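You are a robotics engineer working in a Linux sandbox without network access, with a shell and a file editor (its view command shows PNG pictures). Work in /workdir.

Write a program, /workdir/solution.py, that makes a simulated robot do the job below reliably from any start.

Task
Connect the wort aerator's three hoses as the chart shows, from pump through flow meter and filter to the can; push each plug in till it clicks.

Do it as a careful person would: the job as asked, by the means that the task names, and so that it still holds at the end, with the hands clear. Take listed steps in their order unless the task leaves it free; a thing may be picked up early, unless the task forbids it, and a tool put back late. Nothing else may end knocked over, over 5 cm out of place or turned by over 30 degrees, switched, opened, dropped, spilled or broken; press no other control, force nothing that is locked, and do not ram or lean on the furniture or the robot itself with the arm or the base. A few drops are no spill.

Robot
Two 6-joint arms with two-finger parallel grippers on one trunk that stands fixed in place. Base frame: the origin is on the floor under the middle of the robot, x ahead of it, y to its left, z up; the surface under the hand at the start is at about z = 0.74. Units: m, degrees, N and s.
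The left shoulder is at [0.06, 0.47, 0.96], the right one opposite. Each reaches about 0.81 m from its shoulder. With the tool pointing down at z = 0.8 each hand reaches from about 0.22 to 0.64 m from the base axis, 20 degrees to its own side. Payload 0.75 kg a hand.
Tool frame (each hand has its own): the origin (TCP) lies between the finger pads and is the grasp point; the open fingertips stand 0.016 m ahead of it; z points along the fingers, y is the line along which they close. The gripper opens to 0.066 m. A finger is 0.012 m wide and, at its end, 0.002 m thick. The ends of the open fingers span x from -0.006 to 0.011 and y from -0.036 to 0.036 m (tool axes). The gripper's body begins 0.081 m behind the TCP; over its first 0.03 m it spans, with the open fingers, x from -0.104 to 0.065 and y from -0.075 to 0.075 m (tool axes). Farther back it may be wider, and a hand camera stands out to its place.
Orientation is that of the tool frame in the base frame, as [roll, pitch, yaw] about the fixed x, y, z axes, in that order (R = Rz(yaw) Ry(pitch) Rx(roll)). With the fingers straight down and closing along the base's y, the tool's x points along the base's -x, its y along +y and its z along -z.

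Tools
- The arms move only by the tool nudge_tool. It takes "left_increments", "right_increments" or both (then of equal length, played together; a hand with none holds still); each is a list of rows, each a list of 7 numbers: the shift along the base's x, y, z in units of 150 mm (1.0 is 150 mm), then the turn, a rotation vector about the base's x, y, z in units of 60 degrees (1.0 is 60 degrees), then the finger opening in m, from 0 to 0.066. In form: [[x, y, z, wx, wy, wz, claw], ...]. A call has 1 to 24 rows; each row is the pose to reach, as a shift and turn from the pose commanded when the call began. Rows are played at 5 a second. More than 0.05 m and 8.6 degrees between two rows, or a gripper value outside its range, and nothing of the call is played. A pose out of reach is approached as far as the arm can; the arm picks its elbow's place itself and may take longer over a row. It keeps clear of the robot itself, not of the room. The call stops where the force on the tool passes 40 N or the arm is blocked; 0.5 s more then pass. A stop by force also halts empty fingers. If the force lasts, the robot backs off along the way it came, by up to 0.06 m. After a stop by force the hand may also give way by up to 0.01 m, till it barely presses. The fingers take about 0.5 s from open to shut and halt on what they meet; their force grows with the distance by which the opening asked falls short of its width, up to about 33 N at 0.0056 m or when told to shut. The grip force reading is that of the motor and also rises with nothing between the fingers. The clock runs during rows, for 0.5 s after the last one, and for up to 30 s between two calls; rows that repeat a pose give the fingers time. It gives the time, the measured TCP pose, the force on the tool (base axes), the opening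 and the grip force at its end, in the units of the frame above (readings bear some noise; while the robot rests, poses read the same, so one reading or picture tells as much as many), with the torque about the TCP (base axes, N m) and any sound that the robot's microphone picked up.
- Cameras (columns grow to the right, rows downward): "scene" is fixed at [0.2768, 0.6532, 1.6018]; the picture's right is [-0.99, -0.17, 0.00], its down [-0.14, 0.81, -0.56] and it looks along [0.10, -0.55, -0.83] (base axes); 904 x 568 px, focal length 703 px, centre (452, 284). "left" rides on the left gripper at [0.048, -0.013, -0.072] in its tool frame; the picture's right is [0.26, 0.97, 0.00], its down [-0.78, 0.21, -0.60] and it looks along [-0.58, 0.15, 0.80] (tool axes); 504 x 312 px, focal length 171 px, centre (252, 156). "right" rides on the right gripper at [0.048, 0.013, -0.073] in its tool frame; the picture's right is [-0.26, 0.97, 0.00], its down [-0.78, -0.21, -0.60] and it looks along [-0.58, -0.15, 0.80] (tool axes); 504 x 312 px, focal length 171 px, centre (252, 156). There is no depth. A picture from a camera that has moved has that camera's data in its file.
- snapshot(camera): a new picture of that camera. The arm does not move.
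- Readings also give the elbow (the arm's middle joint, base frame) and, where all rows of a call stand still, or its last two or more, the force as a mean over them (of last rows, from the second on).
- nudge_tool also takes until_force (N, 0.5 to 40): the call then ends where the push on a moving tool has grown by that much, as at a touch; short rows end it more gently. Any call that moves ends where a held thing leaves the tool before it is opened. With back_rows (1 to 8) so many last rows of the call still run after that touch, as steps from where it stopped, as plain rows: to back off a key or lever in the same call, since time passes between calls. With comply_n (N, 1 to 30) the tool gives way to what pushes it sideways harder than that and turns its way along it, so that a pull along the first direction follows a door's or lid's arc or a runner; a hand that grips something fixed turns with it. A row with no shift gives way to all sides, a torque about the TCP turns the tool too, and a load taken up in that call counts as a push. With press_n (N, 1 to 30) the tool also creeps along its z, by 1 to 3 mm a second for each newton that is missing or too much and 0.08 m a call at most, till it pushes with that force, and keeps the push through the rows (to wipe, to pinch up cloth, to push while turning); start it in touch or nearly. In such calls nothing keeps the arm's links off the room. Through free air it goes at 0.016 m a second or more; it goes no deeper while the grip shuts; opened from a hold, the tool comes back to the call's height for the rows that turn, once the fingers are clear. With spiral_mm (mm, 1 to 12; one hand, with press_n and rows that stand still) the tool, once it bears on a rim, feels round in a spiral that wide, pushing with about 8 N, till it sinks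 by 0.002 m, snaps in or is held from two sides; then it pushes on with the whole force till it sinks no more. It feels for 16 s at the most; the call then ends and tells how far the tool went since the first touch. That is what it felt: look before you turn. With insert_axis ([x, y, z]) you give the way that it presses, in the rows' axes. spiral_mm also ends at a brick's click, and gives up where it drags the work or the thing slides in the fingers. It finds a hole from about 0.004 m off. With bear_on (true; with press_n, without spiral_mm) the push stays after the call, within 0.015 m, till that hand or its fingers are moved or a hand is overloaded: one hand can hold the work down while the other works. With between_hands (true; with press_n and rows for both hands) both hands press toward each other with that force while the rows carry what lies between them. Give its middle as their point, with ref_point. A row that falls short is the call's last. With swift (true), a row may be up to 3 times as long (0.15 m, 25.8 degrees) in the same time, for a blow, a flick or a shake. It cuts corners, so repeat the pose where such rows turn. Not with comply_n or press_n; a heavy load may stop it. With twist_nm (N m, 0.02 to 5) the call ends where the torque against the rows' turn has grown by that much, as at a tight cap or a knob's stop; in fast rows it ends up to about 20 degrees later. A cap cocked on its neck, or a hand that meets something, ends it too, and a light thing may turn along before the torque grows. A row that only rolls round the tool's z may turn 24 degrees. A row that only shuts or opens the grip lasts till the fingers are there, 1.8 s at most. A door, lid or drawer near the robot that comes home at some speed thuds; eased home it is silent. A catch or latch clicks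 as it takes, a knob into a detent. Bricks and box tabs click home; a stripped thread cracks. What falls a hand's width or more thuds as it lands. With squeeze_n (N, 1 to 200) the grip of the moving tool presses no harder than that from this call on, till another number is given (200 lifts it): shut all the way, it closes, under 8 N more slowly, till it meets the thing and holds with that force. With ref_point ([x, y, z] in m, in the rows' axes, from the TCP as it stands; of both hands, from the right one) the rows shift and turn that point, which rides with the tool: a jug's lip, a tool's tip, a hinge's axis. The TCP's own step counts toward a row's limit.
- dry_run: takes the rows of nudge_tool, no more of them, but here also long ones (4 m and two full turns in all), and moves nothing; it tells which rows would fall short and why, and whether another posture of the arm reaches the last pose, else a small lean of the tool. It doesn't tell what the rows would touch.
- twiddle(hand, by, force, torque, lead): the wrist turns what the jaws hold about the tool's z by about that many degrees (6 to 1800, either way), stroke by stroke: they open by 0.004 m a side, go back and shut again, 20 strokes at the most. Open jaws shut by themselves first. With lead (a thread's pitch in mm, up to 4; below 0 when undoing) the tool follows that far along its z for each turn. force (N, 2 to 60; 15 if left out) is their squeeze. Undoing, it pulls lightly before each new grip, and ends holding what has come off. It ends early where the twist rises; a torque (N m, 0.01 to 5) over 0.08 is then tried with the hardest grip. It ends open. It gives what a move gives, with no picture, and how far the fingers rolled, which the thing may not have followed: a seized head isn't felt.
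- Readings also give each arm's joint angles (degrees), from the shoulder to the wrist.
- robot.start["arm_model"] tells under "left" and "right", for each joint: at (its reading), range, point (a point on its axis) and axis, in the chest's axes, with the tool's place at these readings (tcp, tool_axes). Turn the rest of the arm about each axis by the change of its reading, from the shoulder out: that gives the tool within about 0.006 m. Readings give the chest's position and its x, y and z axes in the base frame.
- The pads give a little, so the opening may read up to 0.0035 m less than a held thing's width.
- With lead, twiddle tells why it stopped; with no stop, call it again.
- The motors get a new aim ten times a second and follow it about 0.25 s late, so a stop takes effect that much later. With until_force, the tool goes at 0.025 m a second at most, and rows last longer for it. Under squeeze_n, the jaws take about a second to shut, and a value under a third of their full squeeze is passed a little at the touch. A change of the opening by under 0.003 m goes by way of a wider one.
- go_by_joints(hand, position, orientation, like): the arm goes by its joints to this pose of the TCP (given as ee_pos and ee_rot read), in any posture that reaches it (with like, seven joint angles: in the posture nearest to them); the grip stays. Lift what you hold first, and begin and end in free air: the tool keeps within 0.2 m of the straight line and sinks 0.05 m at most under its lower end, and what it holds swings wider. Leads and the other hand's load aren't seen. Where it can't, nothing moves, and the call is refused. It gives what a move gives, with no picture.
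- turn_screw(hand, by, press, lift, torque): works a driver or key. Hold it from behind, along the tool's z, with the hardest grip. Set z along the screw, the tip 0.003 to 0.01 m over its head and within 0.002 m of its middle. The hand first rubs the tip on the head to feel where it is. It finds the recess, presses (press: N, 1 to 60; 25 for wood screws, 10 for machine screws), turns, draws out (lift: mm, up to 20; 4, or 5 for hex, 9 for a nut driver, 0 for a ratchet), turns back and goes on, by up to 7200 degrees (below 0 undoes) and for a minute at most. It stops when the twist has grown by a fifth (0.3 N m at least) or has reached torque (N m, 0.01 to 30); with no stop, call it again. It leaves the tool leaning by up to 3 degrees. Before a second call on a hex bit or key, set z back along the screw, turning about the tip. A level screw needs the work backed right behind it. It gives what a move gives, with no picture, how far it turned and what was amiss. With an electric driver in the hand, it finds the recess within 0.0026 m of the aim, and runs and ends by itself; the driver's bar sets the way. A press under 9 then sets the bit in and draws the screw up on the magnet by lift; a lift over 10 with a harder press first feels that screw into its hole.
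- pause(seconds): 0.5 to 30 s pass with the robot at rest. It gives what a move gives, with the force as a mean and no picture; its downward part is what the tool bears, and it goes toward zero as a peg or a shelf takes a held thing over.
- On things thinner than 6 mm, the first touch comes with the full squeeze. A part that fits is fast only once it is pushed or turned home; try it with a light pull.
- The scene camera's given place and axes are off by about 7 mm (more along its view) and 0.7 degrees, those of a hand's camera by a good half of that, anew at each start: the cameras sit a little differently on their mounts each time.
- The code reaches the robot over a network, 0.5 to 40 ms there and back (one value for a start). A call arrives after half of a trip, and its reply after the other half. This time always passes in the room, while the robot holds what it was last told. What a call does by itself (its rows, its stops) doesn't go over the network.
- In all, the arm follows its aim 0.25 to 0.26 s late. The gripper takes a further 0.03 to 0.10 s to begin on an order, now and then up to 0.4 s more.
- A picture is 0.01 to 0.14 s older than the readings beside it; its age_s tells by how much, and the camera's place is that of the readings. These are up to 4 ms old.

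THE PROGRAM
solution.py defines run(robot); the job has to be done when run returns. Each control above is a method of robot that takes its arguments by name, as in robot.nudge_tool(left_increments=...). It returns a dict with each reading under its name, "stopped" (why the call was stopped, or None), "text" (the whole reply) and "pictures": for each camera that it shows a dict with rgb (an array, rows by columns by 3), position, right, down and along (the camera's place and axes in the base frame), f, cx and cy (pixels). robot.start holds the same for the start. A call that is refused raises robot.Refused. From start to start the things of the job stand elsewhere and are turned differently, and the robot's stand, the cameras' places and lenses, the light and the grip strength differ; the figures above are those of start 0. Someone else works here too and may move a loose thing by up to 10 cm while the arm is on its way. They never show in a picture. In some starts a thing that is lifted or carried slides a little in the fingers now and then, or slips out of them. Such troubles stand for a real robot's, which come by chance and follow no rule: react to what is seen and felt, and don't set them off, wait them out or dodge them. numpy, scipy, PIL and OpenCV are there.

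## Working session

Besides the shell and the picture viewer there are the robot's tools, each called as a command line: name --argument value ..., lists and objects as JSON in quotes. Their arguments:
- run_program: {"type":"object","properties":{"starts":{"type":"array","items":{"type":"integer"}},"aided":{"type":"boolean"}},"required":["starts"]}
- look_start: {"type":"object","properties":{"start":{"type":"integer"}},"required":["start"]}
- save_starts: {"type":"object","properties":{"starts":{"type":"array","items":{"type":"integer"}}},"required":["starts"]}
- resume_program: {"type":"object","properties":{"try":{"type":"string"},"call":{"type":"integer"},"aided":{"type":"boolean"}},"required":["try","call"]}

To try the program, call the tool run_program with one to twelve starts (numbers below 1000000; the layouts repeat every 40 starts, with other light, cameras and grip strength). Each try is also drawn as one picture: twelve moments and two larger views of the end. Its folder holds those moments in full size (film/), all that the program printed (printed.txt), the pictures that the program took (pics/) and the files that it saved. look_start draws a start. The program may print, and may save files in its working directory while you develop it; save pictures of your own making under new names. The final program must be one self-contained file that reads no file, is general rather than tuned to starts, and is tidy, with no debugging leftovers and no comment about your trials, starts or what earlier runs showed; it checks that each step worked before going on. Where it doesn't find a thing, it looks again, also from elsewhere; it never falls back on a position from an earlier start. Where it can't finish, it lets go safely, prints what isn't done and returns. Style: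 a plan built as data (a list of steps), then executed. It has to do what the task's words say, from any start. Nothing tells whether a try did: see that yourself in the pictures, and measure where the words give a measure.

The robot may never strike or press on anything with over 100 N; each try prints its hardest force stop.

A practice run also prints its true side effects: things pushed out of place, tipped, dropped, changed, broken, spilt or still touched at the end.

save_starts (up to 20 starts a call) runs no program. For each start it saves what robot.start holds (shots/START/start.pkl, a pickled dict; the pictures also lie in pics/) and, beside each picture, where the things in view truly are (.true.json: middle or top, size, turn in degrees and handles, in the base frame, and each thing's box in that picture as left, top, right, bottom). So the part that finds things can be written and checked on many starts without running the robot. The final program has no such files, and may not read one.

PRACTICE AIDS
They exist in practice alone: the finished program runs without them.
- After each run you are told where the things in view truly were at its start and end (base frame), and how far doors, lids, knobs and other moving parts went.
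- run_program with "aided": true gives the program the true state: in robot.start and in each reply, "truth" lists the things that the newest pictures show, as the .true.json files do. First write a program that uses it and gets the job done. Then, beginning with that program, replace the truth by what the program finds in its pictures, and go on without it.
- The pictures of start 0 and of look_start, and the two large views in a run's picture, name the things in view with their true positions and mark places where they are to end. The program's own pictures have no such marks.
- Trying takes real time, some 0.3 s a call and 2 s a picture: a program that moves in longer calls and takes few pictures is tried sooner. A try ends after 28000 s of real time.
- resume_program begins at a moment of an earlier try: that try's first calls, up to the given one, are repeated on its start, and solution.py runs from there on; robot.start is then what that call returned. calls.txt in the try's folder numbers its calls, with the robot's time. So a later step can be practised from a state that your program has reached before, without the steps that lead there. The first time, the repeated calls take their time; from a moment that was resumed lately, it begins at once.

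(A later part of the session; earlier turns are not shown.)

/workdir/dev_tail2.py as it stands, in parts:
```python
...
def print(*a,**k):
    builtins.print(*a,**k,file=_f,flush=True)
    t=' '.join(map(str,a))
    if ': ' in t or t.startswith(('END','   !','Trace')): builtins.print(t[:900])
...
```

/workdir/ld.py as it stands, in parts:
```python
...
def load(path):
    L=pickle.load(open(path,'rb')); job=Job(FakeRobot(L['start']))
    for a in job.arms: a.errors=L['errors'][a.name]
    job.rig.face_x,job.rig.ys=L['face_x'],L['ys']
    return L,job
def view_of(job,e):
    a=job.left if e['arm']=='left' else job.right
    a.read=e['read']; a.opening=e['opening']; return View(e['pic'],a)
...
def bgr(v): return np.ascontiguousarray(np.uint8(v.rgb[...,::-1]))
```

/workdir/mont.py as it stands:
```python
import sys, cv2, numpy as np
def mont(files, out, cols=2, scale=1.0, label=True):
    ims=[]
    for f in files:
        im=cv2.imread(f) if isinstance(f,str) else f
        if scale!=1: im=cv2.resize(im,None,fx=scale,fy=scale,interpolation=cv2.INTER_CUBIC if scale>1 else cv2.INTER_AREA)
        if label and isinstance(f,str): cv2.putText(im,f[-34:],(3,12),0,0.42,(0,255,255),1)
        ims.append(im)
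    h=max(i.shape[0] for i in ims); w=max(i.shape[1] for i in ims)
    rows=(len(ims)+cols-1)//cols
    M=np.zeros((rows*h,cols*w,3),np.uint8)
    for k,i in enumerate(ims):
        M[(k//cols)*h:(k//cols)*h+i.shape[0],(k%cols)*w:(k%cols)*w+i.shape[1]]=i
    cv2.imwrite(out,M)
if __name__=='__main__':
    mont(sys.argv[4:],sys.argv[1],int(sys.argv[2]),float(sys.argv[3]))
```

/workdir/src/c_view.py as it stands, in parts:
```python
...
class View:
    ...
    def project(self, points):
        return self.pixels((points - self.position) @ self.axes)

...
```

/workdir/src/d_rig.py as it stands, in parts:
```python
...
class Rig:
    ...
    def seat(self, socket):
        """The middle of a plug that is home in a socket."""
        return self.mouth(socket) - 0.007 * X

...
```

```bash
cd /workdir && cat src/g_job.py dev_tail2.py held.py ld.py t5.py
```

```text
    # ------------------------------------------------------------ finding plugs

    @property
    def bench(self):
        """The x and y ranges in which the hoses may lie."""
        return (0.1, self.rig.face_x + 0.07), (self.rig.ys["can AIR"] - 0.25, self.rig.ys["pump OUT"] + 0.28)

    def loose_plugs(self, view):
        seats = [view.meet(view.project(self.rig.seat(socket)), 2, LYING_Z) for socket in self.rig.seated]
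        return [plug for plug in find_plugs(view, *self.bench)
                if all(distance(plug.centre, seat) > 0.03 for seat in seats)]

    def scan(self, arm):
        """Yields views of an arm's half of the bench, each from another place, with their plugs."""
        face_x, y = self.rig.face_x, self.rig.middle + arm.side * 0.24
        for x, offset, z, tilt in ((face_x - 0.24, 0, 1.06, 8), (face_x - 0.17, -0.13, 0.97, 15), (face_x - 0.17, 0.12, 0.95, 20),
                                   (face_x - 0.25, -0.15, 0.95, 0), (face_x - 0.25, 0.05, 0.95, 0), (face_x - 0.15, 0, 0.88, 25)):
            arm.grip(WIDE)
            view = self.look_from(arm, (x, y + arm.side * offset, z), 0, tilt)
            if view:
                yield view, self.loose_plugs(view)

    def choose_hoses(self):
        """The hose that lies nearest to the devices goes in first, so that no other covers it."""
        nearest = dict.fromkeys(HUES, 0.0)
        for arm in self.arms:
            for _, plugs in islice(self.scan(arm), 1):
                for plug in plugs:
                    nearest[plug.colour] = max(nearest[plug.colour], plug.centre[0])
        for ends, colour in zip(CHART, sorted(nearest, key=nearest.get, reverse=True)):
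            self.hoses.update(dict.fromkeys(ends, colour))

    def search(self, arm, colour):
        """A view of the loose plug of a hose that is nearest to an arm's side, and that plug."""
        found = []
        for scout in (arm, self.other(arm)):
            for view, plugs in self.scan(scout):
                found += [(view, plugs, plug) for plug in plugs if plug.colour == colour]
                found.sort(key=lambda f: arm.side * f[2].centre[1])
                if found and (colour in self.rig.seated.values() or scout is not arm
                              or arm.side * (found[-1][2].centre[1] - self.rig.middle) > 0):
                    view, plugs, plug = found[-1]
                    self.clutter = find_clutter(view, plugs, plug, *self.bench)
                    return view, plug
        raise Trouble(f"no loose plug of the {colour} hose is in sight")

    # ------------------------------------------------------------ taking hold

    def possible(self, grip):
        return all(self.free(grip.arm, grip.pose(raised), grip.opening) for raised in (0, 0.05))

    def unhindered(self, grip):
        return is_clear(self.clutter, grip.point, grip.heading, 0.012, grip.opening / 2 + 0.003)

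    def plug_grips(self, arm, plug, swings, rolls, tilts):
        """Grips on a plug's barrel, the straightest first. Shutting the fingers lines it up."""
        for swing, roll, tilt in sorted(product(swings, rolls, tilts),
                                        key=lambda c: (c[0] / 12) ** 2 + (c[1] / 9) ** 2):
            for play in (0.014, 0.007):
                yield Grip(arm, plug.centre - 0.0035 * plug.axis, PLUG_RADIUS, heading_of(plug.axis) + swing,
                           tilt, roll, 2 * PLUG_RADIUS + play + 0.0004 * abs(swing))

    def working_grip(self, arm, plug):
        """A grip with which the plug can be pushed home, clear of other hoses if that can be."""
        grips = list(self.plug_grips(arm, plug, range(-32, 33, 8), range(-18, 19, 6), [GRIP_TILT]))
        return next(filter(self.possible, [*filter(self.unhindered, grips), *grips[1::2]]), None)

    def rough_grips(self, view, plug):
        """Any grips on a plug or on its hose that will do to move it, the nearest first."""
        arms = sorted(self.arms, key=lambda arm: distance(arm.shoulder, plug.centre))
        rolls, tilts = (0, 12, -12, 24, -24, 36, -36), (10, 28, -15)
        for arm in arms:
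            yield from self.plug_grips(arm, plug, (0, 15, -15, 30, -30), rolls[:5], tilts)
        trail = trace_hose(view, plug, 0.26)
        for ahead, point, behind in zip(trail[::2], trail[1::2], trail[2::2]):
            for arm, roll, tilt, swing in product(arms, rolls, tilts, (0, 20, -20, 180)):
                yield Grip(arm, point, HOSE_RADIUS, heading_of(ahead - behind) + swing, tilt, roll, 0.024)

    def hover(self, grip):
        self.use(grip.arm)
        position, axes = grip.pose(0.05)
        above = position + 0.04 * Z, axes
        if distance(grip.arm.pose[0], position) > 0.04 and self.free(grip.arm, above, grip.opening):
            grip.arm.opening = grip.opening
            self.travel(grip.arm, above, rest=0)
        grip.arm.opening = grip.opening
        self.travel(grip.arm, (position, axes))

    def look_again(self, arm, plug):
        view = arm.look()
        plugs = self.loose_plugs(view)
        same = [p for p in plugs if p.colour == plug.colour and distance(p.centre, plug.centre) < 0.15]
        if not same:
            raise Trouble(f"the {plug.colour} plug is no longer where it was")
        plug = min(same, key=lambda p: distance(p.centre, plug.centre))
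        far = np.linalg.norm(self.clutter - plug.centre, axis=1) > 0.04
        self.clutter = np.concatenate([self.clutter[far], find_clutter(view, plugs, plug, *self.bench)])
        return view, plug

    def take(self, grip):
        arm = grip.arm
        arm.opening = grip.opening
        arm.settle(grip.pose(0.02), 0.0012, tries=3)
        arm.move(grip.pose(-0.003), step=0.012, rest=1, touching=True)
        arm.grip(0.0)
        if not 2 * grip.radius - 0.0035 < arm.width < 2 * grip.radius + 0.0005:
            raise Trouble(f"the {arm.name} fingers shut on {1000 * arm.width:.1f} mm")

    def lift(self, arm, height):
        """Takes what is held out from under the sockets and up to a height."""
        position, axes = arm.pose
        back = max(0.0, position[0] - self.rig.face_x + 0.08)
        if back > 0.02:
            self.travel(arm, (position + [-back, 0, 0.015], axes), step=0.015, rest=0)
        arm.move((np.r_[position[:2], height] - back * X, axes), step=0.025, rest=0)

    def let_go(self, arm):
        """Opens the fingers and draws them off along their length, then upward."""
        arm.grip(max(arm.opening, 0.03))
        arm.held = None
        position, axes = arm.pose
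        arm.move((position + 0.03 * Z - 0.01 * axes[:, 2], axes), step=0.02, rest=0)
        arm.move((position + 0.08 * Z - 0.03 * axes[:, 2], axes), rest=0)

    # ------------------------------------------------------------ moving a plug to a better place

    def lay_out(self, grip, plug, socket):
        """The same grip at a free place in front of a socket, where the plug is easily picked up."""
        arm, spots = self.arm_for(socket), []
        anchors = [self.rig.seat(s) - 0.06 * X for s, colour in self.rig.seated.items() if colour == plug.colour]
        for back, aside, heading in product(np.arange(0.07, 0.21, 0.02), np.arange(-0.08, 0.25, 0.02), (0, 25, 50, 75)):
            spot = Plug(plug.colour, np.array([self.rig.face_x - back, self.rig.ys[socket] + arm.side * aside, LYING_Z]),
                        level(arm.side * heading))
            if (distance(spot.centre, plug.centre) > 0.03
                    and all(distance(spot.centre, anchor) < HOSE_LENGTH - 0.07 for anchor in anchors)):
                spots.append(spot)
        spots.sort(key=lambda s: distance(s.centre, plug.centre) + 0.08 * distance(s.axis, plug.axis))
        for room, spot in product((0.04, 0.02, 0), spots):
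            swing = heading_of(spot.axis) - heading_of(plug.axis)
            point = spot.centre + turn(np.radians(swing) * Z) @ (grip.point - plug.centre)
            laid = replace(grip, point=point, heading=grip.heading + swing)
            again = next(self.plug_grips(arm, spot, [0], [0, 10, -10], [GRIP_TILT]))
            if (is_clear(self.clutter, spot.centre, again.heading, room, room)
                    and arm.ease(again.pose()) > 6 and self.possible(again) and self.possible(laid)):
                return laid
        return None

    def set_down(self, grip):
        self.travel(grip.arm, grip.pose(0.05), step=0.025, rest=1)
        grip.arm.move(grip.pose(0.002), step=0.02, rest=1, touching=True)
        self.let_go(grip.arm)

    def shift(self, view, plug, socket, skip):
        """Moves a plug that cannot be picked up properly where it lies."""
        grips = list(self.rough_grips(view, plug))
        for grip in islice(filter(self.possible, [*filter(self.unhindered, grips), *grips]), skip, skip + 12):
            lined_up = replace(plug, axis=level(grip.heading)) if grip.radius == PLUG_RADIUS else plug
            laid = self.lay_out(grip, lined_up, socket)
            if laid:
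                self.hover(grip)
                self.take(grip)
                self.lift(grip.arm, BENCH_Z + 0.06)
                return self.set_down(laid)
        raise Trouble(f"the {plug.colour} plug lies where neither hand can take it")

    def pick_up(self, socket, attempt):
        arm = self.arm_for(socket)
        for _ in range(4):
            view, plug = self.search(arm, self.hoses[socket])
            grip = self.working_grip(arm, plug)
            while grip:
                self.hover(grip)
                view, plug = self.look_again(arm, plug)
                before, grip = grip, self.working_grip(arm, plug)
                if grip and distance(grip.point, before.point) < 0.02:
                    self.take(grip)
                    centre = grip.point + 0.0035 * level(grip.heading)
                    arm.held = Plug(plug.colour, centre, level(grip.heading)).moved(inverted(arm.pose))
                    arm.held.centre[1], arm.held.axis = 0, unit(arm.held.axis * [1, 0, 1])
                    return self.lift(arm, CARRY_Z)
            self.shift(view, plug, socket, attempt)
        raise Trouble(f"the {self.hoses[socket]} plug stays out of reach")

    # ------------------------------------------------------------ plugging in

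    def aim(self, arm, socket):
        """The hand's pose with its plug home in a socket, rolled as wrist and devices allow."""
        tilt = np.degrees(np.arctan2(arm.held.axis[2], -arm.held.axis[0]))
        poses = []
        for extra, roll in product((0, 2, -2, 4), range(-35, 36, 5)):
            axes = tool_axes(0, tilt + extra, roll)
            middle = arm.held.centre + PLUG_TIP * arm.held.axis
            position = self.rig.seat(socket) + PLUG_TIP * X - axes @ middle
            ease = min(arm.ease((position - back * X, axes)) for back in (0, 0.05, 0.11))
            body = self.rig.clearance((position, axes), arm.width, fingers=False)
            if ease > 0 and body > -0.003:
                poses.append((min(ease, 14) + 1000 * min(body, 0.004) - 0.15 * abs(roll) - 2 * abs(extra), (position, axes)))
        if not poses:
            raise Trouble(f"the plug sits askew in the {arm.name} fingers")
        return max(poses, key=lambda p: p[0])[1]

    def press(self, arm, seated):
        """Pushes ever harder from just before the socket's mouth; tells whether the plug clicked."""
        position, axes = seated
        arm.sounds.clear()
        arm.move((position - 0.010 * X, axes), step=0.005, rest=1, touching=True, push=0.3)
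        for force in (1.5, 3, 4.5, 6, 7.5, 9):
            before = arm.pose[0]
            arm.move((before + 0.004 * X, axes), step=0.01, touching=True, push=force)
            short = position - arm.pose[0]
            self.dev_note(force, -short, arm.sounds)
            if "snap" in arm.sounds:
                arm.move((arm.pose[0], arm.pose[1]), step=0.02, rest=1, touching=True)
                return True
            stuck = arm.pose[0][0] - before[0] < 0.001 and short[0] > 0.008
            if stuck or short[0] < -0.008 or np.linalg.norm(short[1:]) > 0.006:
                break
        return False

    def push_home(self, socket):
        arm = self.arm_for(socket)
        position, axes = self.aim(arm, socket)
        self.travel(arm, (np.r_[position[:2], CARRY_Z] - 0.11 * X, axes), step=0.025, rest=0)
        arm.move((position - 0.10 * X, axes), step=0.025)
        self.measure_held(arm)
        position, axes = self.aim(arm, socket)
        arm.move((position - 0.05 * X, axes), step=0.025)
        self.dev_look(arm, "near")
        offsets = grid(0, *[np.arange(-0.006, 0.0061, 0.0005)] * 2).reshape(-1, 3)
        chance = np.exp(-np.sum(offsets ** 2, axis=1) / (2 * 0.002 ** 2))
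        for _ in range(9):
            catches = np.linalg.norm(offsets[:, None] - offsets, axis=2) < 0.0018
            target = position + offsets[np.argmax(catches @ chance)]
            for back in (0.03, 0.021, 0.0185, 0.016):
                arm.move((target - back * X, axes), step=0.02, rest=1)
                if back < 0.03 and distance(arm.pose[0][1:], target[1:]) < 0.001:
                    break
            tried = (arm.pose[0] - position) * [0, 1, 1]
            self.dev_look(arm, "before")
            if self.press(arm, (target, axes)):
                self.dev_look(arm, "pushed")
                self.rig.seated[socket] = arm.held.colour
                self.let_go(arm)
                self.dev_look(arm, "after", 2)
                return
            chance *= 1 - 0.9 * np.exp(-(np.linalg.norm(offsets - tried, axis=1) / 0.002) ** 4)
            arm.move((np.r_[position[0] - 0.04, arm.pose[0][1:]], axes), step=0.02, rest=1, touching=True)
        raise Trouble(f"the plug does not click into {socket}")

    def measure_held(self, arm):
        self.dev_look(arm, "gate")

    def recover(self):
        """Puts down whatever is held and takes the hands off the bench."""
        for arm in self.arms:
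            if arm.opening == 0 and arm.width > 0.002 and arm.pose[0][2] > BENCH_Z + 0.025:
                position, axes = arm.pose
                position[0] = min(position[0], self.rig.face_x - 0.13)
                arm.move((position, axes), step=0.025, rest=0)
                heading, tilt, _ = tool_angles(axes)
                grips = (Grip(arm, position, arm.width / 2, heading, min(tilt, GRIP_TILT), roll, 0.03)
                         for roll in (0, 10, -10, 20, -20, 30, -30))
                self.set_down(max(grips, key=lambda grip: min(arm.ease(grip.pose()), 5)))
            elif arm.pose[0][2] < CARRY_Z + 0.01:
                self.let_go(arm)

    def plug_in(self, socket):
        for attempt in range(6):
            try:
                self.pick_up(socket, attempt)
                return self.push_home(socket)
            except Trouble as trouble:
                print(f"{socket}: {trouble}")
                self.recover()
        raise Trouble(f"{socket} could not be connected")

    def withdraw(self):
        for arm in self.arms:
            self.park(arm)


PLAN = [
    ("survey",),
    ("choose_hoses",),
    *(("plug_in", socket) for ends in CHART for socket in ends),
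    ("withdraw",),
]


def run(robot):
    job = Job(robot)
    try:
        for step, *arguments in PLAN:
            getattr(job, step)(*arguments)
    except Trouble as trouble:
        print(f"Not finished: {trouble}")

import pickle, time, traceback
np.set_printoptions(precision=1, suppress=True, linewidth=200)
_run=run
import builtins
_f=open('dev.txt','w')
def print(*a,**k):
    builtins.print(*a,**k,file=_f,flush=True)
    t=' '.join(map(str,a))
    if ': ' in t or t.startswith(('END','   !','Trace')): builtins.print(t[:900])
def run(robot):
    LOG=[]; ST=dict(job=None,t=0,tag='',socket='')
    def tplugs(tr):
        out=[]
        for t in tr or []:
            if t['name']=='hose plug':
                c=np.array(t['centre'])
                hs=[(np.linalg.norm(np.array(k)-c),np.array(k),x['name'].split()[0]) for x in tr if 'corners' in x and x['name'].endswith('hose') for k in x['corners']]
                if not hs: continue
                d,e,col=min(hs,key=lambda t:abs(t[0]-0.0255)); out.append(dict(p=c,u=unit(c-e),colour=col,tilt=t.get('tilt')))
        return out
    def look(self):
        r=self.robot.snapshot(camera=self.name); LOG.append(dict(arm=self.name,pic=r['pictures'][self.name],read=self.read,truth=r.get('truth'),opening=self.opening,tag=ST['tag'],socket=ST['socket'],held=self.held and (self.held.colour,self.held.centre.copy(),self.held.axis.copy()),width=self.width,seated=dict(ST['job'].rig.seated)))
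        return View(r['pictures'][self.name],self)
    Arm.look=look
    _take=Arm.take
    def take(self,reply):
        ST['t']=reply.get('time',0); _take(self,reply)
        if reply.get('heard') not in (None,'snap') or (reply.get('stopped') and 'sank' not in reply['stopped']): print('   !',ST['t'],self.name,reply.get('heard'),reply.get('stopped'))
    Arm.take=take
    def dev_look(self,arm,tag,rest=0):
        if rest: arm.play([arm.sent]*rest)
        ST['tag']=tag; arm.look(); ST['tag']=''
        if arm.held:
            m=arm.held.moved(arm.pose); fx=self.rig.face_x; sh=np.array([fx-(0.4635+0.05*round((fx-0.4635)/0.05)),0,0])
            T=tplugs(LOG[-1]['truth'])
            if T:
                t=min(T,key=lambda t:distance(t['p'],m.centre)); y0=self.rig.ys['pump OUT']; y0=0.17+0.05*round((y0-0.17)/0.05)
                seat=np.array([fx-sh[0]-0.0075,y0+[0,-.145,-.215,-.33,-.40,-.56][SOCKETS.index(ST['socket'])],0.79])
                if tag in('before','pushed'): print('  %-7s'%tag,'t=%.0f'%ST['t'],'model',1000*(m.centre-self.rig.seat(ST['socket'])),'true',1000*(t['p']-seat),'tilt',t['tilt'],'head %.0f'%heading_of(t['u']),arm.sounds if 'push' in tag else '')
    Job.dev_look=dev_look
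    def dev_note(self,f,d,snd): print('   f%g'%f,1000*d,*snd,end='\n' if snd else '')
    Job.dev_note=dev_note
    def wrapm(name,f):
        g=getattr(Job,name)
        def h(self,*a,**k):
            ST['job']=self; return f(g,self,*a,**k)
        setattr(Job,name,h)
    def w_take(g,self,grip):
        try: g(self,grip)
        finally: print('  take t=%.0f'%ST['t'],grip.arm.name,'r%.0f'%(1000*grip.radius),1000*(grip.point-[self.rig.face_x,self.rig.ys['pump OUT'],0])[:2],'h%.0f t%.0f r%.0f o%.0f'%(grip.heading,grip.tilt,grip.roll,1000*grip.opening),'off',1000*(grip.arm.pose[0]-grip.pose()[0]),'w %.1f'%(1000*grip.arm.width))
    wrapm('take',w_take)
    def w_plug(g,self,s): ST['socket']=s; print(s,self.hoses[s]); return g(self,s)
    wrapm('plug_in',w_plug)
    wrapm('survey',lambda g,self:g(self))
    def w_la(g,self,*a):
        ST['tag']='hover'
        try: return g(self,*a)
        finally: ST['tag']=''
    wrapm('look_again',w_la)
    def w_sd(g,self,grip): print('  set down',1000*(grip.point-[self.rig.face_x,self.rig.ys['pump OUT'],0])[:2],'h%.0f'%grip.heading); return g(self,grip)
    wrapm('set_down',w_sd)
    try: _run(robot)
    except Exception: print(traceback.format_exc()[-900:])
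    job=ST['job']; print('END t=%.0f'%ST['t'],len(job.rig.seated),'pics',len(LOG),'cpu %.0f'%time.process_time())
    pickle.dump(dict(log=LOG,start={k:v for k,v in robot.start.items() if k!='pictures'},errors={a.name:a.errors for a in job.arms},face_x=job.rig.face_x,ys=job.rig.ys),open('log.pkl','wb'))
from ld import *
def edge_score(view, colour, centres, axes, edges, reach):
    """centres, axes: (n,3)"""
    toward=view.position-centres; toward-=axes*np.sum(toward*axes,1,keepdims=True); toward/=np.linalg.norm(toward,axis=1,keepdims=True)
    aside=np.cross(axes,toward); parts=[]
    for along,radius,angles,weight,hue in edges:
        al,an=[g.ravel() for g in np.meshgrid(along,np.radians(angles))]
        out=toward[:,None]*np.cos(an)[:,None]+aside[:,None]*np.sin(an)[:,None]
        mid=centres[:,None]+axes[:,None]*al[:,None]
        p=view.project(mid+radius*out); n=view.project(mid+(radius+1e-4)*out)-p; n*=reach/np.linalg.norm(n,axis=2,keepdims=True)
        if hue:
            step=sample(view.logs,p-n)-sample(view.logs,p+n); h=HUES[colour]; h=unit(h)
            d=np.maximum((step[...,0]-step[...,1])*h[0]+(step[...,2]-step[...,1])*h[1],0); parts.append(weight*np.mean(d/(d+0.6),1))
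        else:
            step=sample(view.logs,p-n)-sample(view.logs,p+n); m=step.mean(2); c=step-m[...,None]
            d=np.sqrt(m*m+16*np.sum(c*c,2)); parts.append(weight*np.mean(d/(d+0.4),1))
    return np.array(parts)
EDGES=[([0.0095],0.008,np.linspace(-50,50,11),1,False),([-0.0215],0.0035,np.linspace(-90,90,9),0.7,True),([-0.028,-0.026,-0.024],0.0035,[-90,90],0.3,True),
 ([-0.0175],0.008,[-130,-115,-100,-85,85,100,115,130],0.7,False),([-0.012,0.002,0.007],0.008,[-84,84],0.3,False)]
def fit_held(view,plug,EDGES=EDGES,w=0.004):
    view.logs=np.log(cv2.GaussianBlur(view.rgb,(0,0),0.8)+12)
    up=np.cross(plug.axis,Y); best=np.zeros(4); spread=np.array([0.003,0.002,0.0005,0.12])
    def place(o):
        ax=np.cos(o[:,3:])*plug.axis+np.sin(o[:,3:])*up
        c=plug.centre-0.004*plug.axis+o[:,:1]*plug.axis+o[:,1:2]*up+o[:,2:3]*Y+0.004*ax
        return c,ax
    for half,counts,reach in (([0.009,0.006,0,0.42],(13,21,1,33),1.8),([0.0024,0.0012,0.0009,0.05],(9,9,7,7),1.3),([0.001,0.0005,0.0003,0.02],(7,7,5,7),1.1)):
        o=best+np.array(list(product(*[np.linspace(-h,h,n) for h,n in zip(half,counts)])))
        c,ax=place(o); parts=edge_score(view,plug.colour,view.hand[0]+c@view.hand[1].T,ax@view.hand[1].T,EDGES,reach)
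        sc=parts.sum(0)-w*4*np.sum(np.sqrt(1+(o/spread)**2),1); k=np.argmax(sc); best=o[k]
    return Plug(plug.colour,c[k],ax[k]),parts[:,k],best
def cases(pat,tags):
    for p in sorted(glob.glob(pat)):
        L,job=load(p+'/log.pkl'); fx=job.rig.face_x; sh=np.array([fx-(0.4635+0.05*round((fx-0.4635)/0.05)),0,0])
        y0=job.rig.ys['pump OUT']; sh[1]=y0-(0.17+0.05*round((y0-0.17)/0.05))
        for i,e in enumerate(L['log']):
            if e['tag'] in tags and e['held'] and e['truth']:
                v=view_of(job,e); h=Plug(*e['held']); m=h.moved(v.hand)
                t=min((t for t in e['truth'] if t['name']=='hose plug'),key=lambda t:distance(np.array(t['centre']),m.centre),default=None)
                if t is None: continue
                T=[q for q in truth_plugs(e['truth']) if distance(q['p'],np.array(t['centre']))<1e-6]
                if T: yield p[5:],i,v,h,np.array(t['centre'])+sh,T[0]['u'],t['tilt']
if __name__=='__main__':
    import sys,time
    ims=[];E=[]
    for p,i,v,h,c,u,tilt in cases(sys.argv[1],sys.argv[2:]):
        t=time.time(); f,parts,o=fit_held(v,h); dt=time.time()-t; m=h.moved(v.hand); g=f.moved(v.hand)
        pit=lambda a:np.degrees(np.arcsin(a[2]))
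        E.append([*1000*(m.centre-c),pit(m.axis)-(tilt-90),*1000*(g.centre-c),pit(g.axis)-(tilt-90),pit(u),tilt-90,*parts])
        if abs(E[-1][7])>3 or abs(E[-1][6])>1.7 or abs(E[-1][3])>3:
            print(p,i,np.round(E[-1],1))
            im=bgr(v); ctr=v.project(m.centre)-[0,8]; z=2.5; im=cv2.resize(cv2.getRectSubPix(im,(90,90),tuple(ctr)),None,fx=z,fy=z,interpolation=cv2.INTER_CUBIC)
            tw=unit(np.cross(g.axis,np.cross(v.position-g.centre,g.axis))); sd=np.cross(g.axis,tw)
            for al,r,an,*_ in EDGES:
                for a,b in product(al,np.radians(an)):
                    q=(v.project(g.centre+a*g.axis+r*(np.cos(b)*tw+np.sin(b)*sd))-ctr+45)*z-.5; cv2.circle(im,tuple(np.int32(q)),1,(0,255,255),-1)
            cv2.putText(im,f'{p} {i}',(2,220),0,0.4,(255,255,255)); ims.append(im)
    E=np.array(E); print(len(E),dt,'\n',np.median(E,0).round(2),'\n',(1.48*np.median(abs(E-np.median(E,0)),0)).round(2))
    if ims: mont(ims[:16],'view/a.png',8,1)
import glob,pickle,re
exec(''.join(open(f).read() for f in sorted(glob.glob('/workdir/src/[a-g]_*.py'))))
np.set_printoptions(precision=4, suppress=True, linewidth=160)
from mont import mont
class FakeRobot:
    def __init__(s,start): s.start=start
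def load(path):
    L=pickle.load(open(path,'rb')); job=Job(FakeRobot(L['start']))
    for a in job.arms: a.errors=L['errors'][a.name]
    job.rig.face_x,job.rig.ys=L['face_x'],L['ys']
    return L,job
def view_of(job,e):
    a=job.left if e['arm']=='left' else job.right
    a.read=e['read']; a.opening=e['opening']; return View(e['pic'],a)
def logs():
    d={}
    for p in sorted(glob.glob('runs/01[123]_start*/log.pkl')): d[int(re.search(r'start(\d+)',p).group(1))]=p
    return dict(sorted(d.items()))
def truth_plugs(tr):
    out=[]
    for t in tr:
        if t['name']=='hose plug':
            c=np.array(t['centre'])
            hs=[(np.linalg.norm(np.array(k)-c),np.array(k),x['name'].split()[0]) for x in tr if 'corners' in x and x['name'].endswith('hose') for k in x['corners']]
            if not hs: continue
            d,e,col=min(hs,key=lambda t:abs(t[0]-0.0255))
            out.append(dict(p=c,u=unit(c-e),colour=col,d=d))
    return out
def bgr(v): return np.ascontiguousarray(np.uint8(v.rgb[...,::-1]))
from ld import *
import sys
ims=[]
for spec in sys.argv[1:]:
    run,idx=spec.split(':')
    L,job=load('runs/'+run+'/log.pkl')
    if idx=='?':
        print(run,' '.join(f"{i}{e['arm'][0]}{e['tag'][:3]}" for i,e in enumerate(L['log']) if i>=12)); continue
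    for i in map(int,idx.split(',')):
        e=L['log'][i]; v=view_of(job,e); im=bgr(v); job.rig.seated=e['seated']
        if e['tag'] in('','hover'):
            for q in job.loose_plugs(v):
                cv2.line(im,tuple(np.int32(v.project(q.centre))),tuple(np.int32(v.project(q.centre+0.035*q.axis))),(255,0,255),1); cv2.putText(im,q.colour[0],tuple(np.int32(v.project(q.centre+0.04*q.axis))),0,0.5,(255,0,255))
        cv2.putText(im,f"{run} {i} {e['arm']} {e['tag']} {e['socket']}",(5,300),0,0.5,(255,255,255)); ims.append(im)
if ims: mont(ims[:16],'view/a.png',min(4,len(ims)),1)
```

View /workdir/start0/pics/000_scene.png

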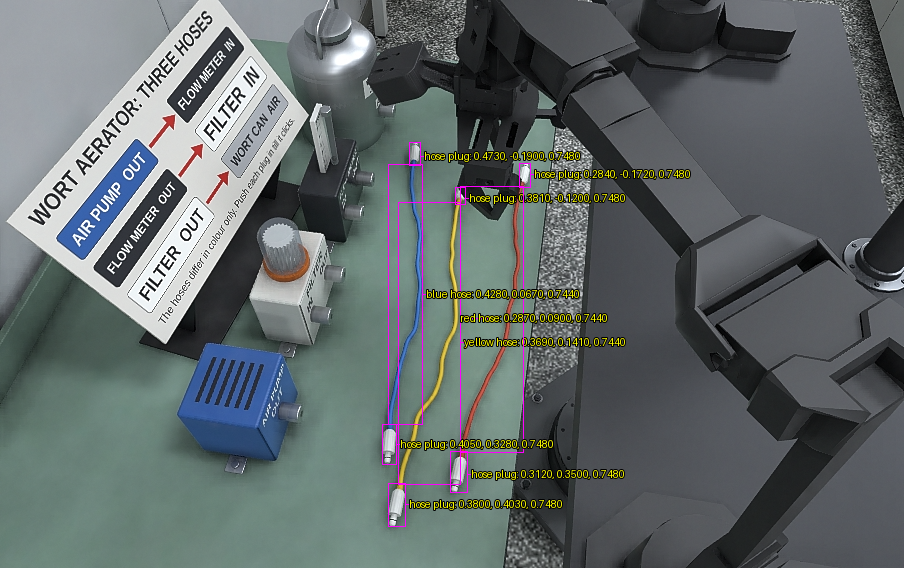

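```bash
cd /workdir && ls runs | tail -20; ls runs/021_start10 runs/021_start10/film; cat runs/021_start10/dev.txt | cut -c1-220; cat mont.py; cat dev_exp.py; cat t2.py
```

```text
013_start16
013_start17
013_start18
013_start19
014_start0
015_start0
016_start0
017_start0
018_start0
019_start0
020_start0
021_start1
021_start10
021_start14
021_start3
021_start4
021_start6
021_start7
021_start9
022_start9
runs/021_start10:
calls.txt
dev.txt
film
film.png
log.pkl
pics
printed.txt
solution.py

runs/021_start10/film:
00_0s.png
01_28s.png
02_46s.png
03_69s.png
04_93s.png
05_119s.png
06_141s.png
07_180s.png
08_226s.png
09_286s.png
10_337s.png
11_401s.png
pump OUT red
  take t=66 left r8 [ 1.9 70.3] h52 t32 r-18 o43 off [ 1.6 -2.1  2.1] w 14.6
  before  t=80 model [-16.6  -2.   -0.7] true [-12.  -2.  -2.] tilt 92 head 0 
   f1.5 [-10.6  -0.1  -1.1]   f3 [-8.7 -0.1 -2.7]   f4.5 [-8.1 -0.2 -3.8]  before  t=88 model [-21.3   1.   -0.1] true [-17.   1.  -1.] tilt 94 head 0 
   f1.5 [-8.3 -0.8 -0.9]   f3 [-6.4 -1.  -1.4]   f4.5 [-3.9 -0.9 -1.2] snap
  pushed  t=95 model [-4.1  0.1 -0.7] true [ 0. -0. -1.] tilt 94 head 0 ['snap']
meter IN red
  take t=119 right r8 [ -48.3 -415.7] h-81 t32 r6 o30 off [-1.4 -0.3  0.7] w 14.7
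  before  t=131 model [-19.8   0.3  -0.5] true [-19.   1.   0.] tilt 90 head 2 
   f1.5 [-8.4 -0.5 -0.8]   f3 [-6.  -0.7 -1. ]   f4.5 [-3.  -0.9 -1.1]   f6 [-1.  -0.9 -1.3] snap
  pushed  t=139 model [-0.9 -0.5 -1.1] true [ 0. -0.  0.] tilt 91 head 2 ['snap']
meter OUT blue
   ! 160.2 right None stopped in row 1 (right hand): the force on the tool passed its limit at 40 N (the readings are from after the stop); the commanded pose is now the measured one
  take t=160 right r8 [-139.8 -553. ] h-101 t32 r0 o30 off [ 0.5 -0.4  0.7] w 17.2
meter OUT: the right fingers shut on 17.2 mm
  take t=185 right r8 [-141.8 -553.1] h-102 t32 r0 o30 off [-0.7 -0.3  0.9] w 14.3
  before  t=198 model [-18.2  -0.8   0.6] true [-17.   0.   1.] tilt 91 head 0 
   f1.5 [-7.5 -0.7 -1.1]   f3 [-5.3 -1.1 -1.3]   f4.5 [-0.6 -1.  -1.5] snap
  pushed  t=204 model [-0.4 -0.6 -1.4] true [0. 0. 0.] tilt 91 head 0 ['snap']
filter IN blue
filter IN: the blue plug is no longer where it was
filter IN: the blue plug is no longer where it was
  take t=273 left r8 [-104.6  -26.6] h123 t32 r0 o33 off [10.1  2.7  5.4] w 17.6
filter IN: the left fingers shut on 17.6 mm
filter IN: no loose plug of the blue hose is in sight
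filter IN: no loose plug of the blue hose is in sight
filter IN: no loose plug of the blue hose is in sight
Not finished: filter IN could not be connected
END t=401 3 pics 81 cpu 32
import sys, cv2, numpy as np
def mont(files, out, cols=2, scale=1.0, label=True):
    ims=[]
    for f in files:
        im=cv2.imread(f) if isinstance(f,str) else f
        if scale!=1: im=cv2.resize(im,None,fx=scale,fy=scale,interpolation=cv2.INTER_CUBIC if scale>1 else cv2.INTER_AREA)
        if label and isinstance(f,str): cv2.putText(im,f[-34:],(3,12),0,0.42,(0,255,255),1)
        ims.append(im)
    h=max(i.shape[0] for i in ims); w=max(i.shape[1] for i in ims)
    rows=(len(ims)+cols-1)//cols
    M=np.zeros((rows*h,cols*w,3),np.uint8)
    for k,i in enumerate(ims):
        M[(k//cols)*h:(k//cols)*h+i.shape[0],(k%cols)*w:(k%cols)*w+i.shape[1]]=i
    cv2.imwrite(out,M)
if __name__=='__main__':
    mont(sys.argv[4:],sys.argv[1],int(sys.argv[2]),float(sys.argv[3]))

import pickle
np.set_printoptions(precision=1, suppress=True, linewidth=200)
class Proxy:
    def __init__(s,robot,start): s._r=robot; s.start=start; s.last=None
    def nudge_tool(s,**k): s.last=s._r.nudge_tool(**k); return s.last
    def __getattr__(s,n): return getattr(s._r,n)
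def restore(robot,path):
    L=pickle.load(open(path,'rb')); st=dict(L['start']); st.update({k:v for k,v in robot.start.items() if k.startswith(('left_','right_'))})
    R=Proxy(robot,st); job=Job(R)
    for a in job.arms: a.errors=L['errors'][a.name]
    job.rig.face_x,job.rig.ys=L['face_x'],L['ys']
    return L,job,R
def short(t): return ' | '.join(p for p in t.replace('\n',' | ').split(' | ') if not any(k in p for k in('ee_rot','ee_pos','elbow','allow','torque','grip_')))
from ld import *
import time
ims=[];E=[];nfp=0;tot=0;seen_all=0
for s,p in logs().items():
    L,job=load(p); T=truth_plugs(L['start']['truth']); got=set()
    y0=job.rig.ys['pump OUT']; fx=job.rig.face_x; dx=fx-(0.4635+0.05*round((fx-0.4635)/0.05))
    for e in L['log'][L['n']:]:
        v=view_of(job,e); t=time.time(); P=find_plugs(v,(0.1,fx+0.06),(y0-0.8,y0+0.25)); im=bgr(v); bad=False
        for q in P:
            t=time.time(); f,c=fit_lying(v,q); dt=time.time()-t
            ds=[np.linalg.norm(t['p']-q.centre) if t['colour']==q.colour else 1 for t in T]+[1]
            if min(ds)<0.04:
                k=np.argmin(ds); got.add(k); t=T[k]
                E.append([s,*(1000*(q.centre-t['p']-dx*X))[:2],np.degrees(wrap(np.radians(heading_of(q.axis)-heading_of(t['u'])))),*(1000*(f.centre-t['p']-dx*X))[:2],np.degrees(wrap(np.radians(heading_of(f.axis)-heading_of(t['u'])))),c,np.linalg.norm(v.position-t['p'])])
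            else: nfp+=1; bad=True; print('false',s,q,c)
            tr=v.project(trace_hose(v,f,0.3)); cv2.polylines(im,[np.int32(tr*16)],False,(255,0,255),1,shift=4)
            cv2.circle(im,tuple(np.int32(v.project(q.centre))),3,(0,255,0) if min(ds)<0.04 else (0,0,255),-1)
        cv2.putText(im,str(s),(5,300),0,0.6,(255,255,255))
        if bad or s in(9,19): ims.append(im)
    if len(got)<len(T) or len(T)<6: print(s,'missed',len(T),[(T[k]['colour'],T[k]['p']) for k in range(len(T)) if k not in got],fx)
E=np.array(E); print(len(E),dt); print(np.median(abs(E[:,1:]),0)); print(np.percentile(abs(E[:,1:]),95,axis=0)); print(abs(E[:,1:]).max(0))
mont(ims[:16],'view/a.png',4,1)
```

```bash
cd /workdir && python mont.py view/a.png 2 0.9 runs/021_start10/film/07_180s.png runs/021_start10/film/11_401s.png runs/021_start14/film/11_*.png runs/021_start4/film/11_*.png; cat runs/021_start14/dev.txt | cut -c1-200 | tail -22
```

```text
pump OUT blue
  take t=69 left r8 [ -65.7 -130.5] h93 t32 r-6 o33 off [ 1.4 -3.5  2.6] w 14.7
  before  t=81 model [-20.5  -0.9  -0.4] true [-23.  -1.  -1.] tilt 90 head 0 
   f1.5 [-6.3  0.   0.3]   f3 [-2.9  0.3  0.2]   f4.5 [1.6 0.2 0.3] snap
  pushed  t=88 model [2.2 0.2 0.3] true [-0.  0.  0.] tilt 91 head -2 ['snap']
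meter IN blue
  take t=110 right r8 [ -58.9 -420.5] h-68 t32 r0 o30 off [1.5 2.9 1.3] w 14.6
  before  t=122 model [-21.5   0.7  -0.6] true [-21.   1.   0.] tilt 91 head 0 
   f1.5 [-8.2  0.6 -0.8]   f3 [-4.8  0.3 -1. ]   f4.5 [ 0.5  0.1 -1.5] snap
  pushed  t=129 model [ 0.4 -0.  -1.1] true [-0.  0.  0.] tilt 91 head 0 ['snap']
meter OUT red
  take t=152 right r8 [-118.9 -567.9] h-91 t32 r0 o30 off [-2.2 -0.3  1.3] w 14.4
  before  t=166 model [-16.2   0.5   0.9] true [-17.   0.   2.] tilt 91 head 0 
   f1.5 [-7.6 -0.  -1. ]   f3 [-4.4 -0.  -1.3]   f4.5 [-1.1 -0.3 -1.6]   f6 [ 1.3 -0.2 -1.9] snap
  pushed  t=174 model [ 1.2 -0.2 -1.6] true [-0.  0.  0.] tilt 91 head 2 ['snap']
filter IN red
  take t=200 left r8 [-115.7  -43.4] h100 t32 r0 o23 off [ 1.6 -1.1 11.9] w 14.1
   ! 209.2 left None stopped in row 5 (left hand): the arm was blocked; the commanded pose is now the measured one
filter IN: the left arm stopped: stopped in row 5 (left hand): the arm was blocked; the commanded pose is now the measured one
   ! 211.2 left None stopped in row 7 (left hand): the arm was blocked; the commanded pose is now the measured one
Not finished: the left arm stopped: stopped in row 7 (left hand): the arm was blocked; the commanded pose is now the measured one
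END t=211 3 pics 38 cpu 13
```

View /workdir/view/a.png

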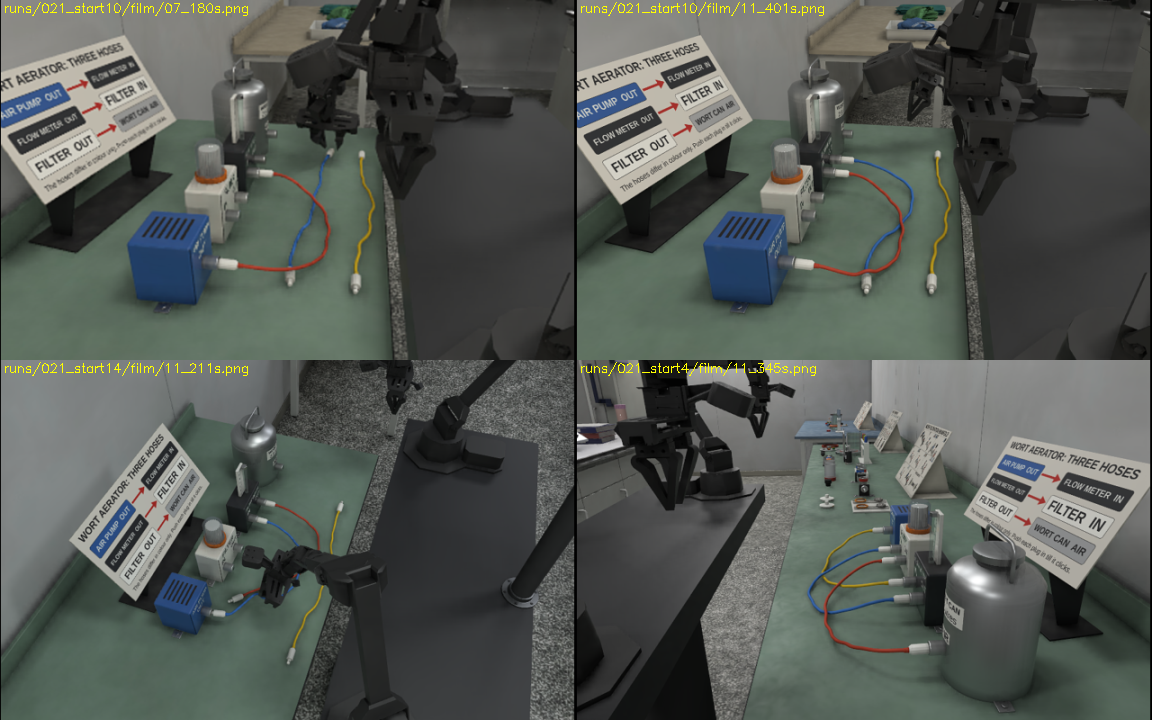

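```bash
cd /workdir && cat > t8.py <<'E'
from ld import *
import sys
ims=[]
for p in sorted(glob.glob('runs/021_start[347]/log.pkl'))+['runs/020_start0/log.pkl']:
    L,job=load(p)
    for i,e in enumerate(L['log']):
        if e['tag']=='after':
            v=view_of(job,e); c=job.rig.seat(e['socket']); ctr=v.project(c); z=3
            im=cv2.resize(cv2.getRectSubPix(bgr(v),(90,90),tuple(ctr)),None,fx=z,fy=z,interpolation=cv2.INTER_CUBIC)
            ims.append(im)
print(v.position-c)
mont(ims[:24],'view/a.png',6,1)
E
python t8.py; cat runs/022_start9/printed.txt | head -20 | cut -c1-600; cat e1.py | head -40
```

```text
[-0.1144  0.0173  0.15  ]
[[-175.0, 175.0], [-104.0, 70.0], [0.0, 0.0], [2.0, 178.0], [-175.0, 175.0], [-105.0, 126.0], [-175.0, 175.0]]
{'stopped': None, 'text': "right hand would fall short: row 3 (row 3: the arm would meet the robot's body; short by 0.02 m and 2.0 degrees; no clear posture reaches the last pose from here; it does with the tool turned by [0.0, 14.0, -6.0] degrees about the base axes)", 'right hand would fall short': "row 3 (row 3: the arm would meet the robot's body; short by 0.02 m and 2.0 degrees; no clear posture reaches the last pose from here; it does with the tool turned by [0.0, 14.0, -6.0] degrees about the base axes)", 'truth': [{'name': 'yellow hose', 'centre': [0.279, 0.25, 0.744], 'corners': [[0.3
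-0.04 0 ['0.058:short', '0.078:short', '0.098:short', '0.118:short', '0.138:short', '0.158:ok']
-0.04 -40 ['0.065:short', '0.085:short', '0.105:short', '0.125:short', '0.145:ok', '0.165:ok']
-0.04 -90 ['0.125:short', '0.145:short', '0.165:short', '0.185:ok', '0.205:ok', '0.225:ok']
-0.25 0 ['0.058:short', '0.078:short', '0.098:short', '0.118:short', '0.138:short', '0.158:ok']
-0.25 -40 ['0.065:short', '0.085:short', '0.105:short', '0.125:short', '0.145:ok', '0.165:ok']
-0.25 -90 ['0.125:short', '0.145:short', '0.165:short', '0.185:ok', '0.205:ok', '0.225:ok']
def run(robot):
    job=Job(robot); arm=job.right
    print(np.round(robot.start['arm_model']['right']['range']).tolist())
    def dry(pose):
        q=arm.sent; rows=[[*(p-q[0])/0.15,*turn_vector(a@q[1].T)/np.radians(60),0.03] for p,a in arm.path(q,pose,0.08)[-24:]]
        r=robot.dry_run(right_increments=rows); return r
    job.rig.face_x=0.47
    job.park(job.left)
    arm.move((np.array([0.3,-0.05,0.85]),tool_axes(-30,32)))
    g=Grip(arm,np.array([0.26,-0.04,0.748]),0.008,-39,32,0,0.03)
    r=dry(g.pose(-0.003)); print({k:v for k,v in r.items()}, np.degrees(arm.joints_for(g.pose())))
    for y in (-0.04,-0.25):
      for h in (0,-40,-90):
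        out=[]
        for x in (0.2,0.22,0.24,0.26,0.28,0.3):
            g=Grip(arm,np.array([x,y,0.748]),0.008,h,32,0,0.03); t=dry(g.pose())['text']
            f,b=hand_outline(0.03); P=g.pose(); pts=P[0]+b@P[1].T
            out.append('%.3f:%s'%(pts[:,0].min(),'short' if 'short' in t and 'no row' not in t.lower() else 'ok'))
        print(y,h,out)
```

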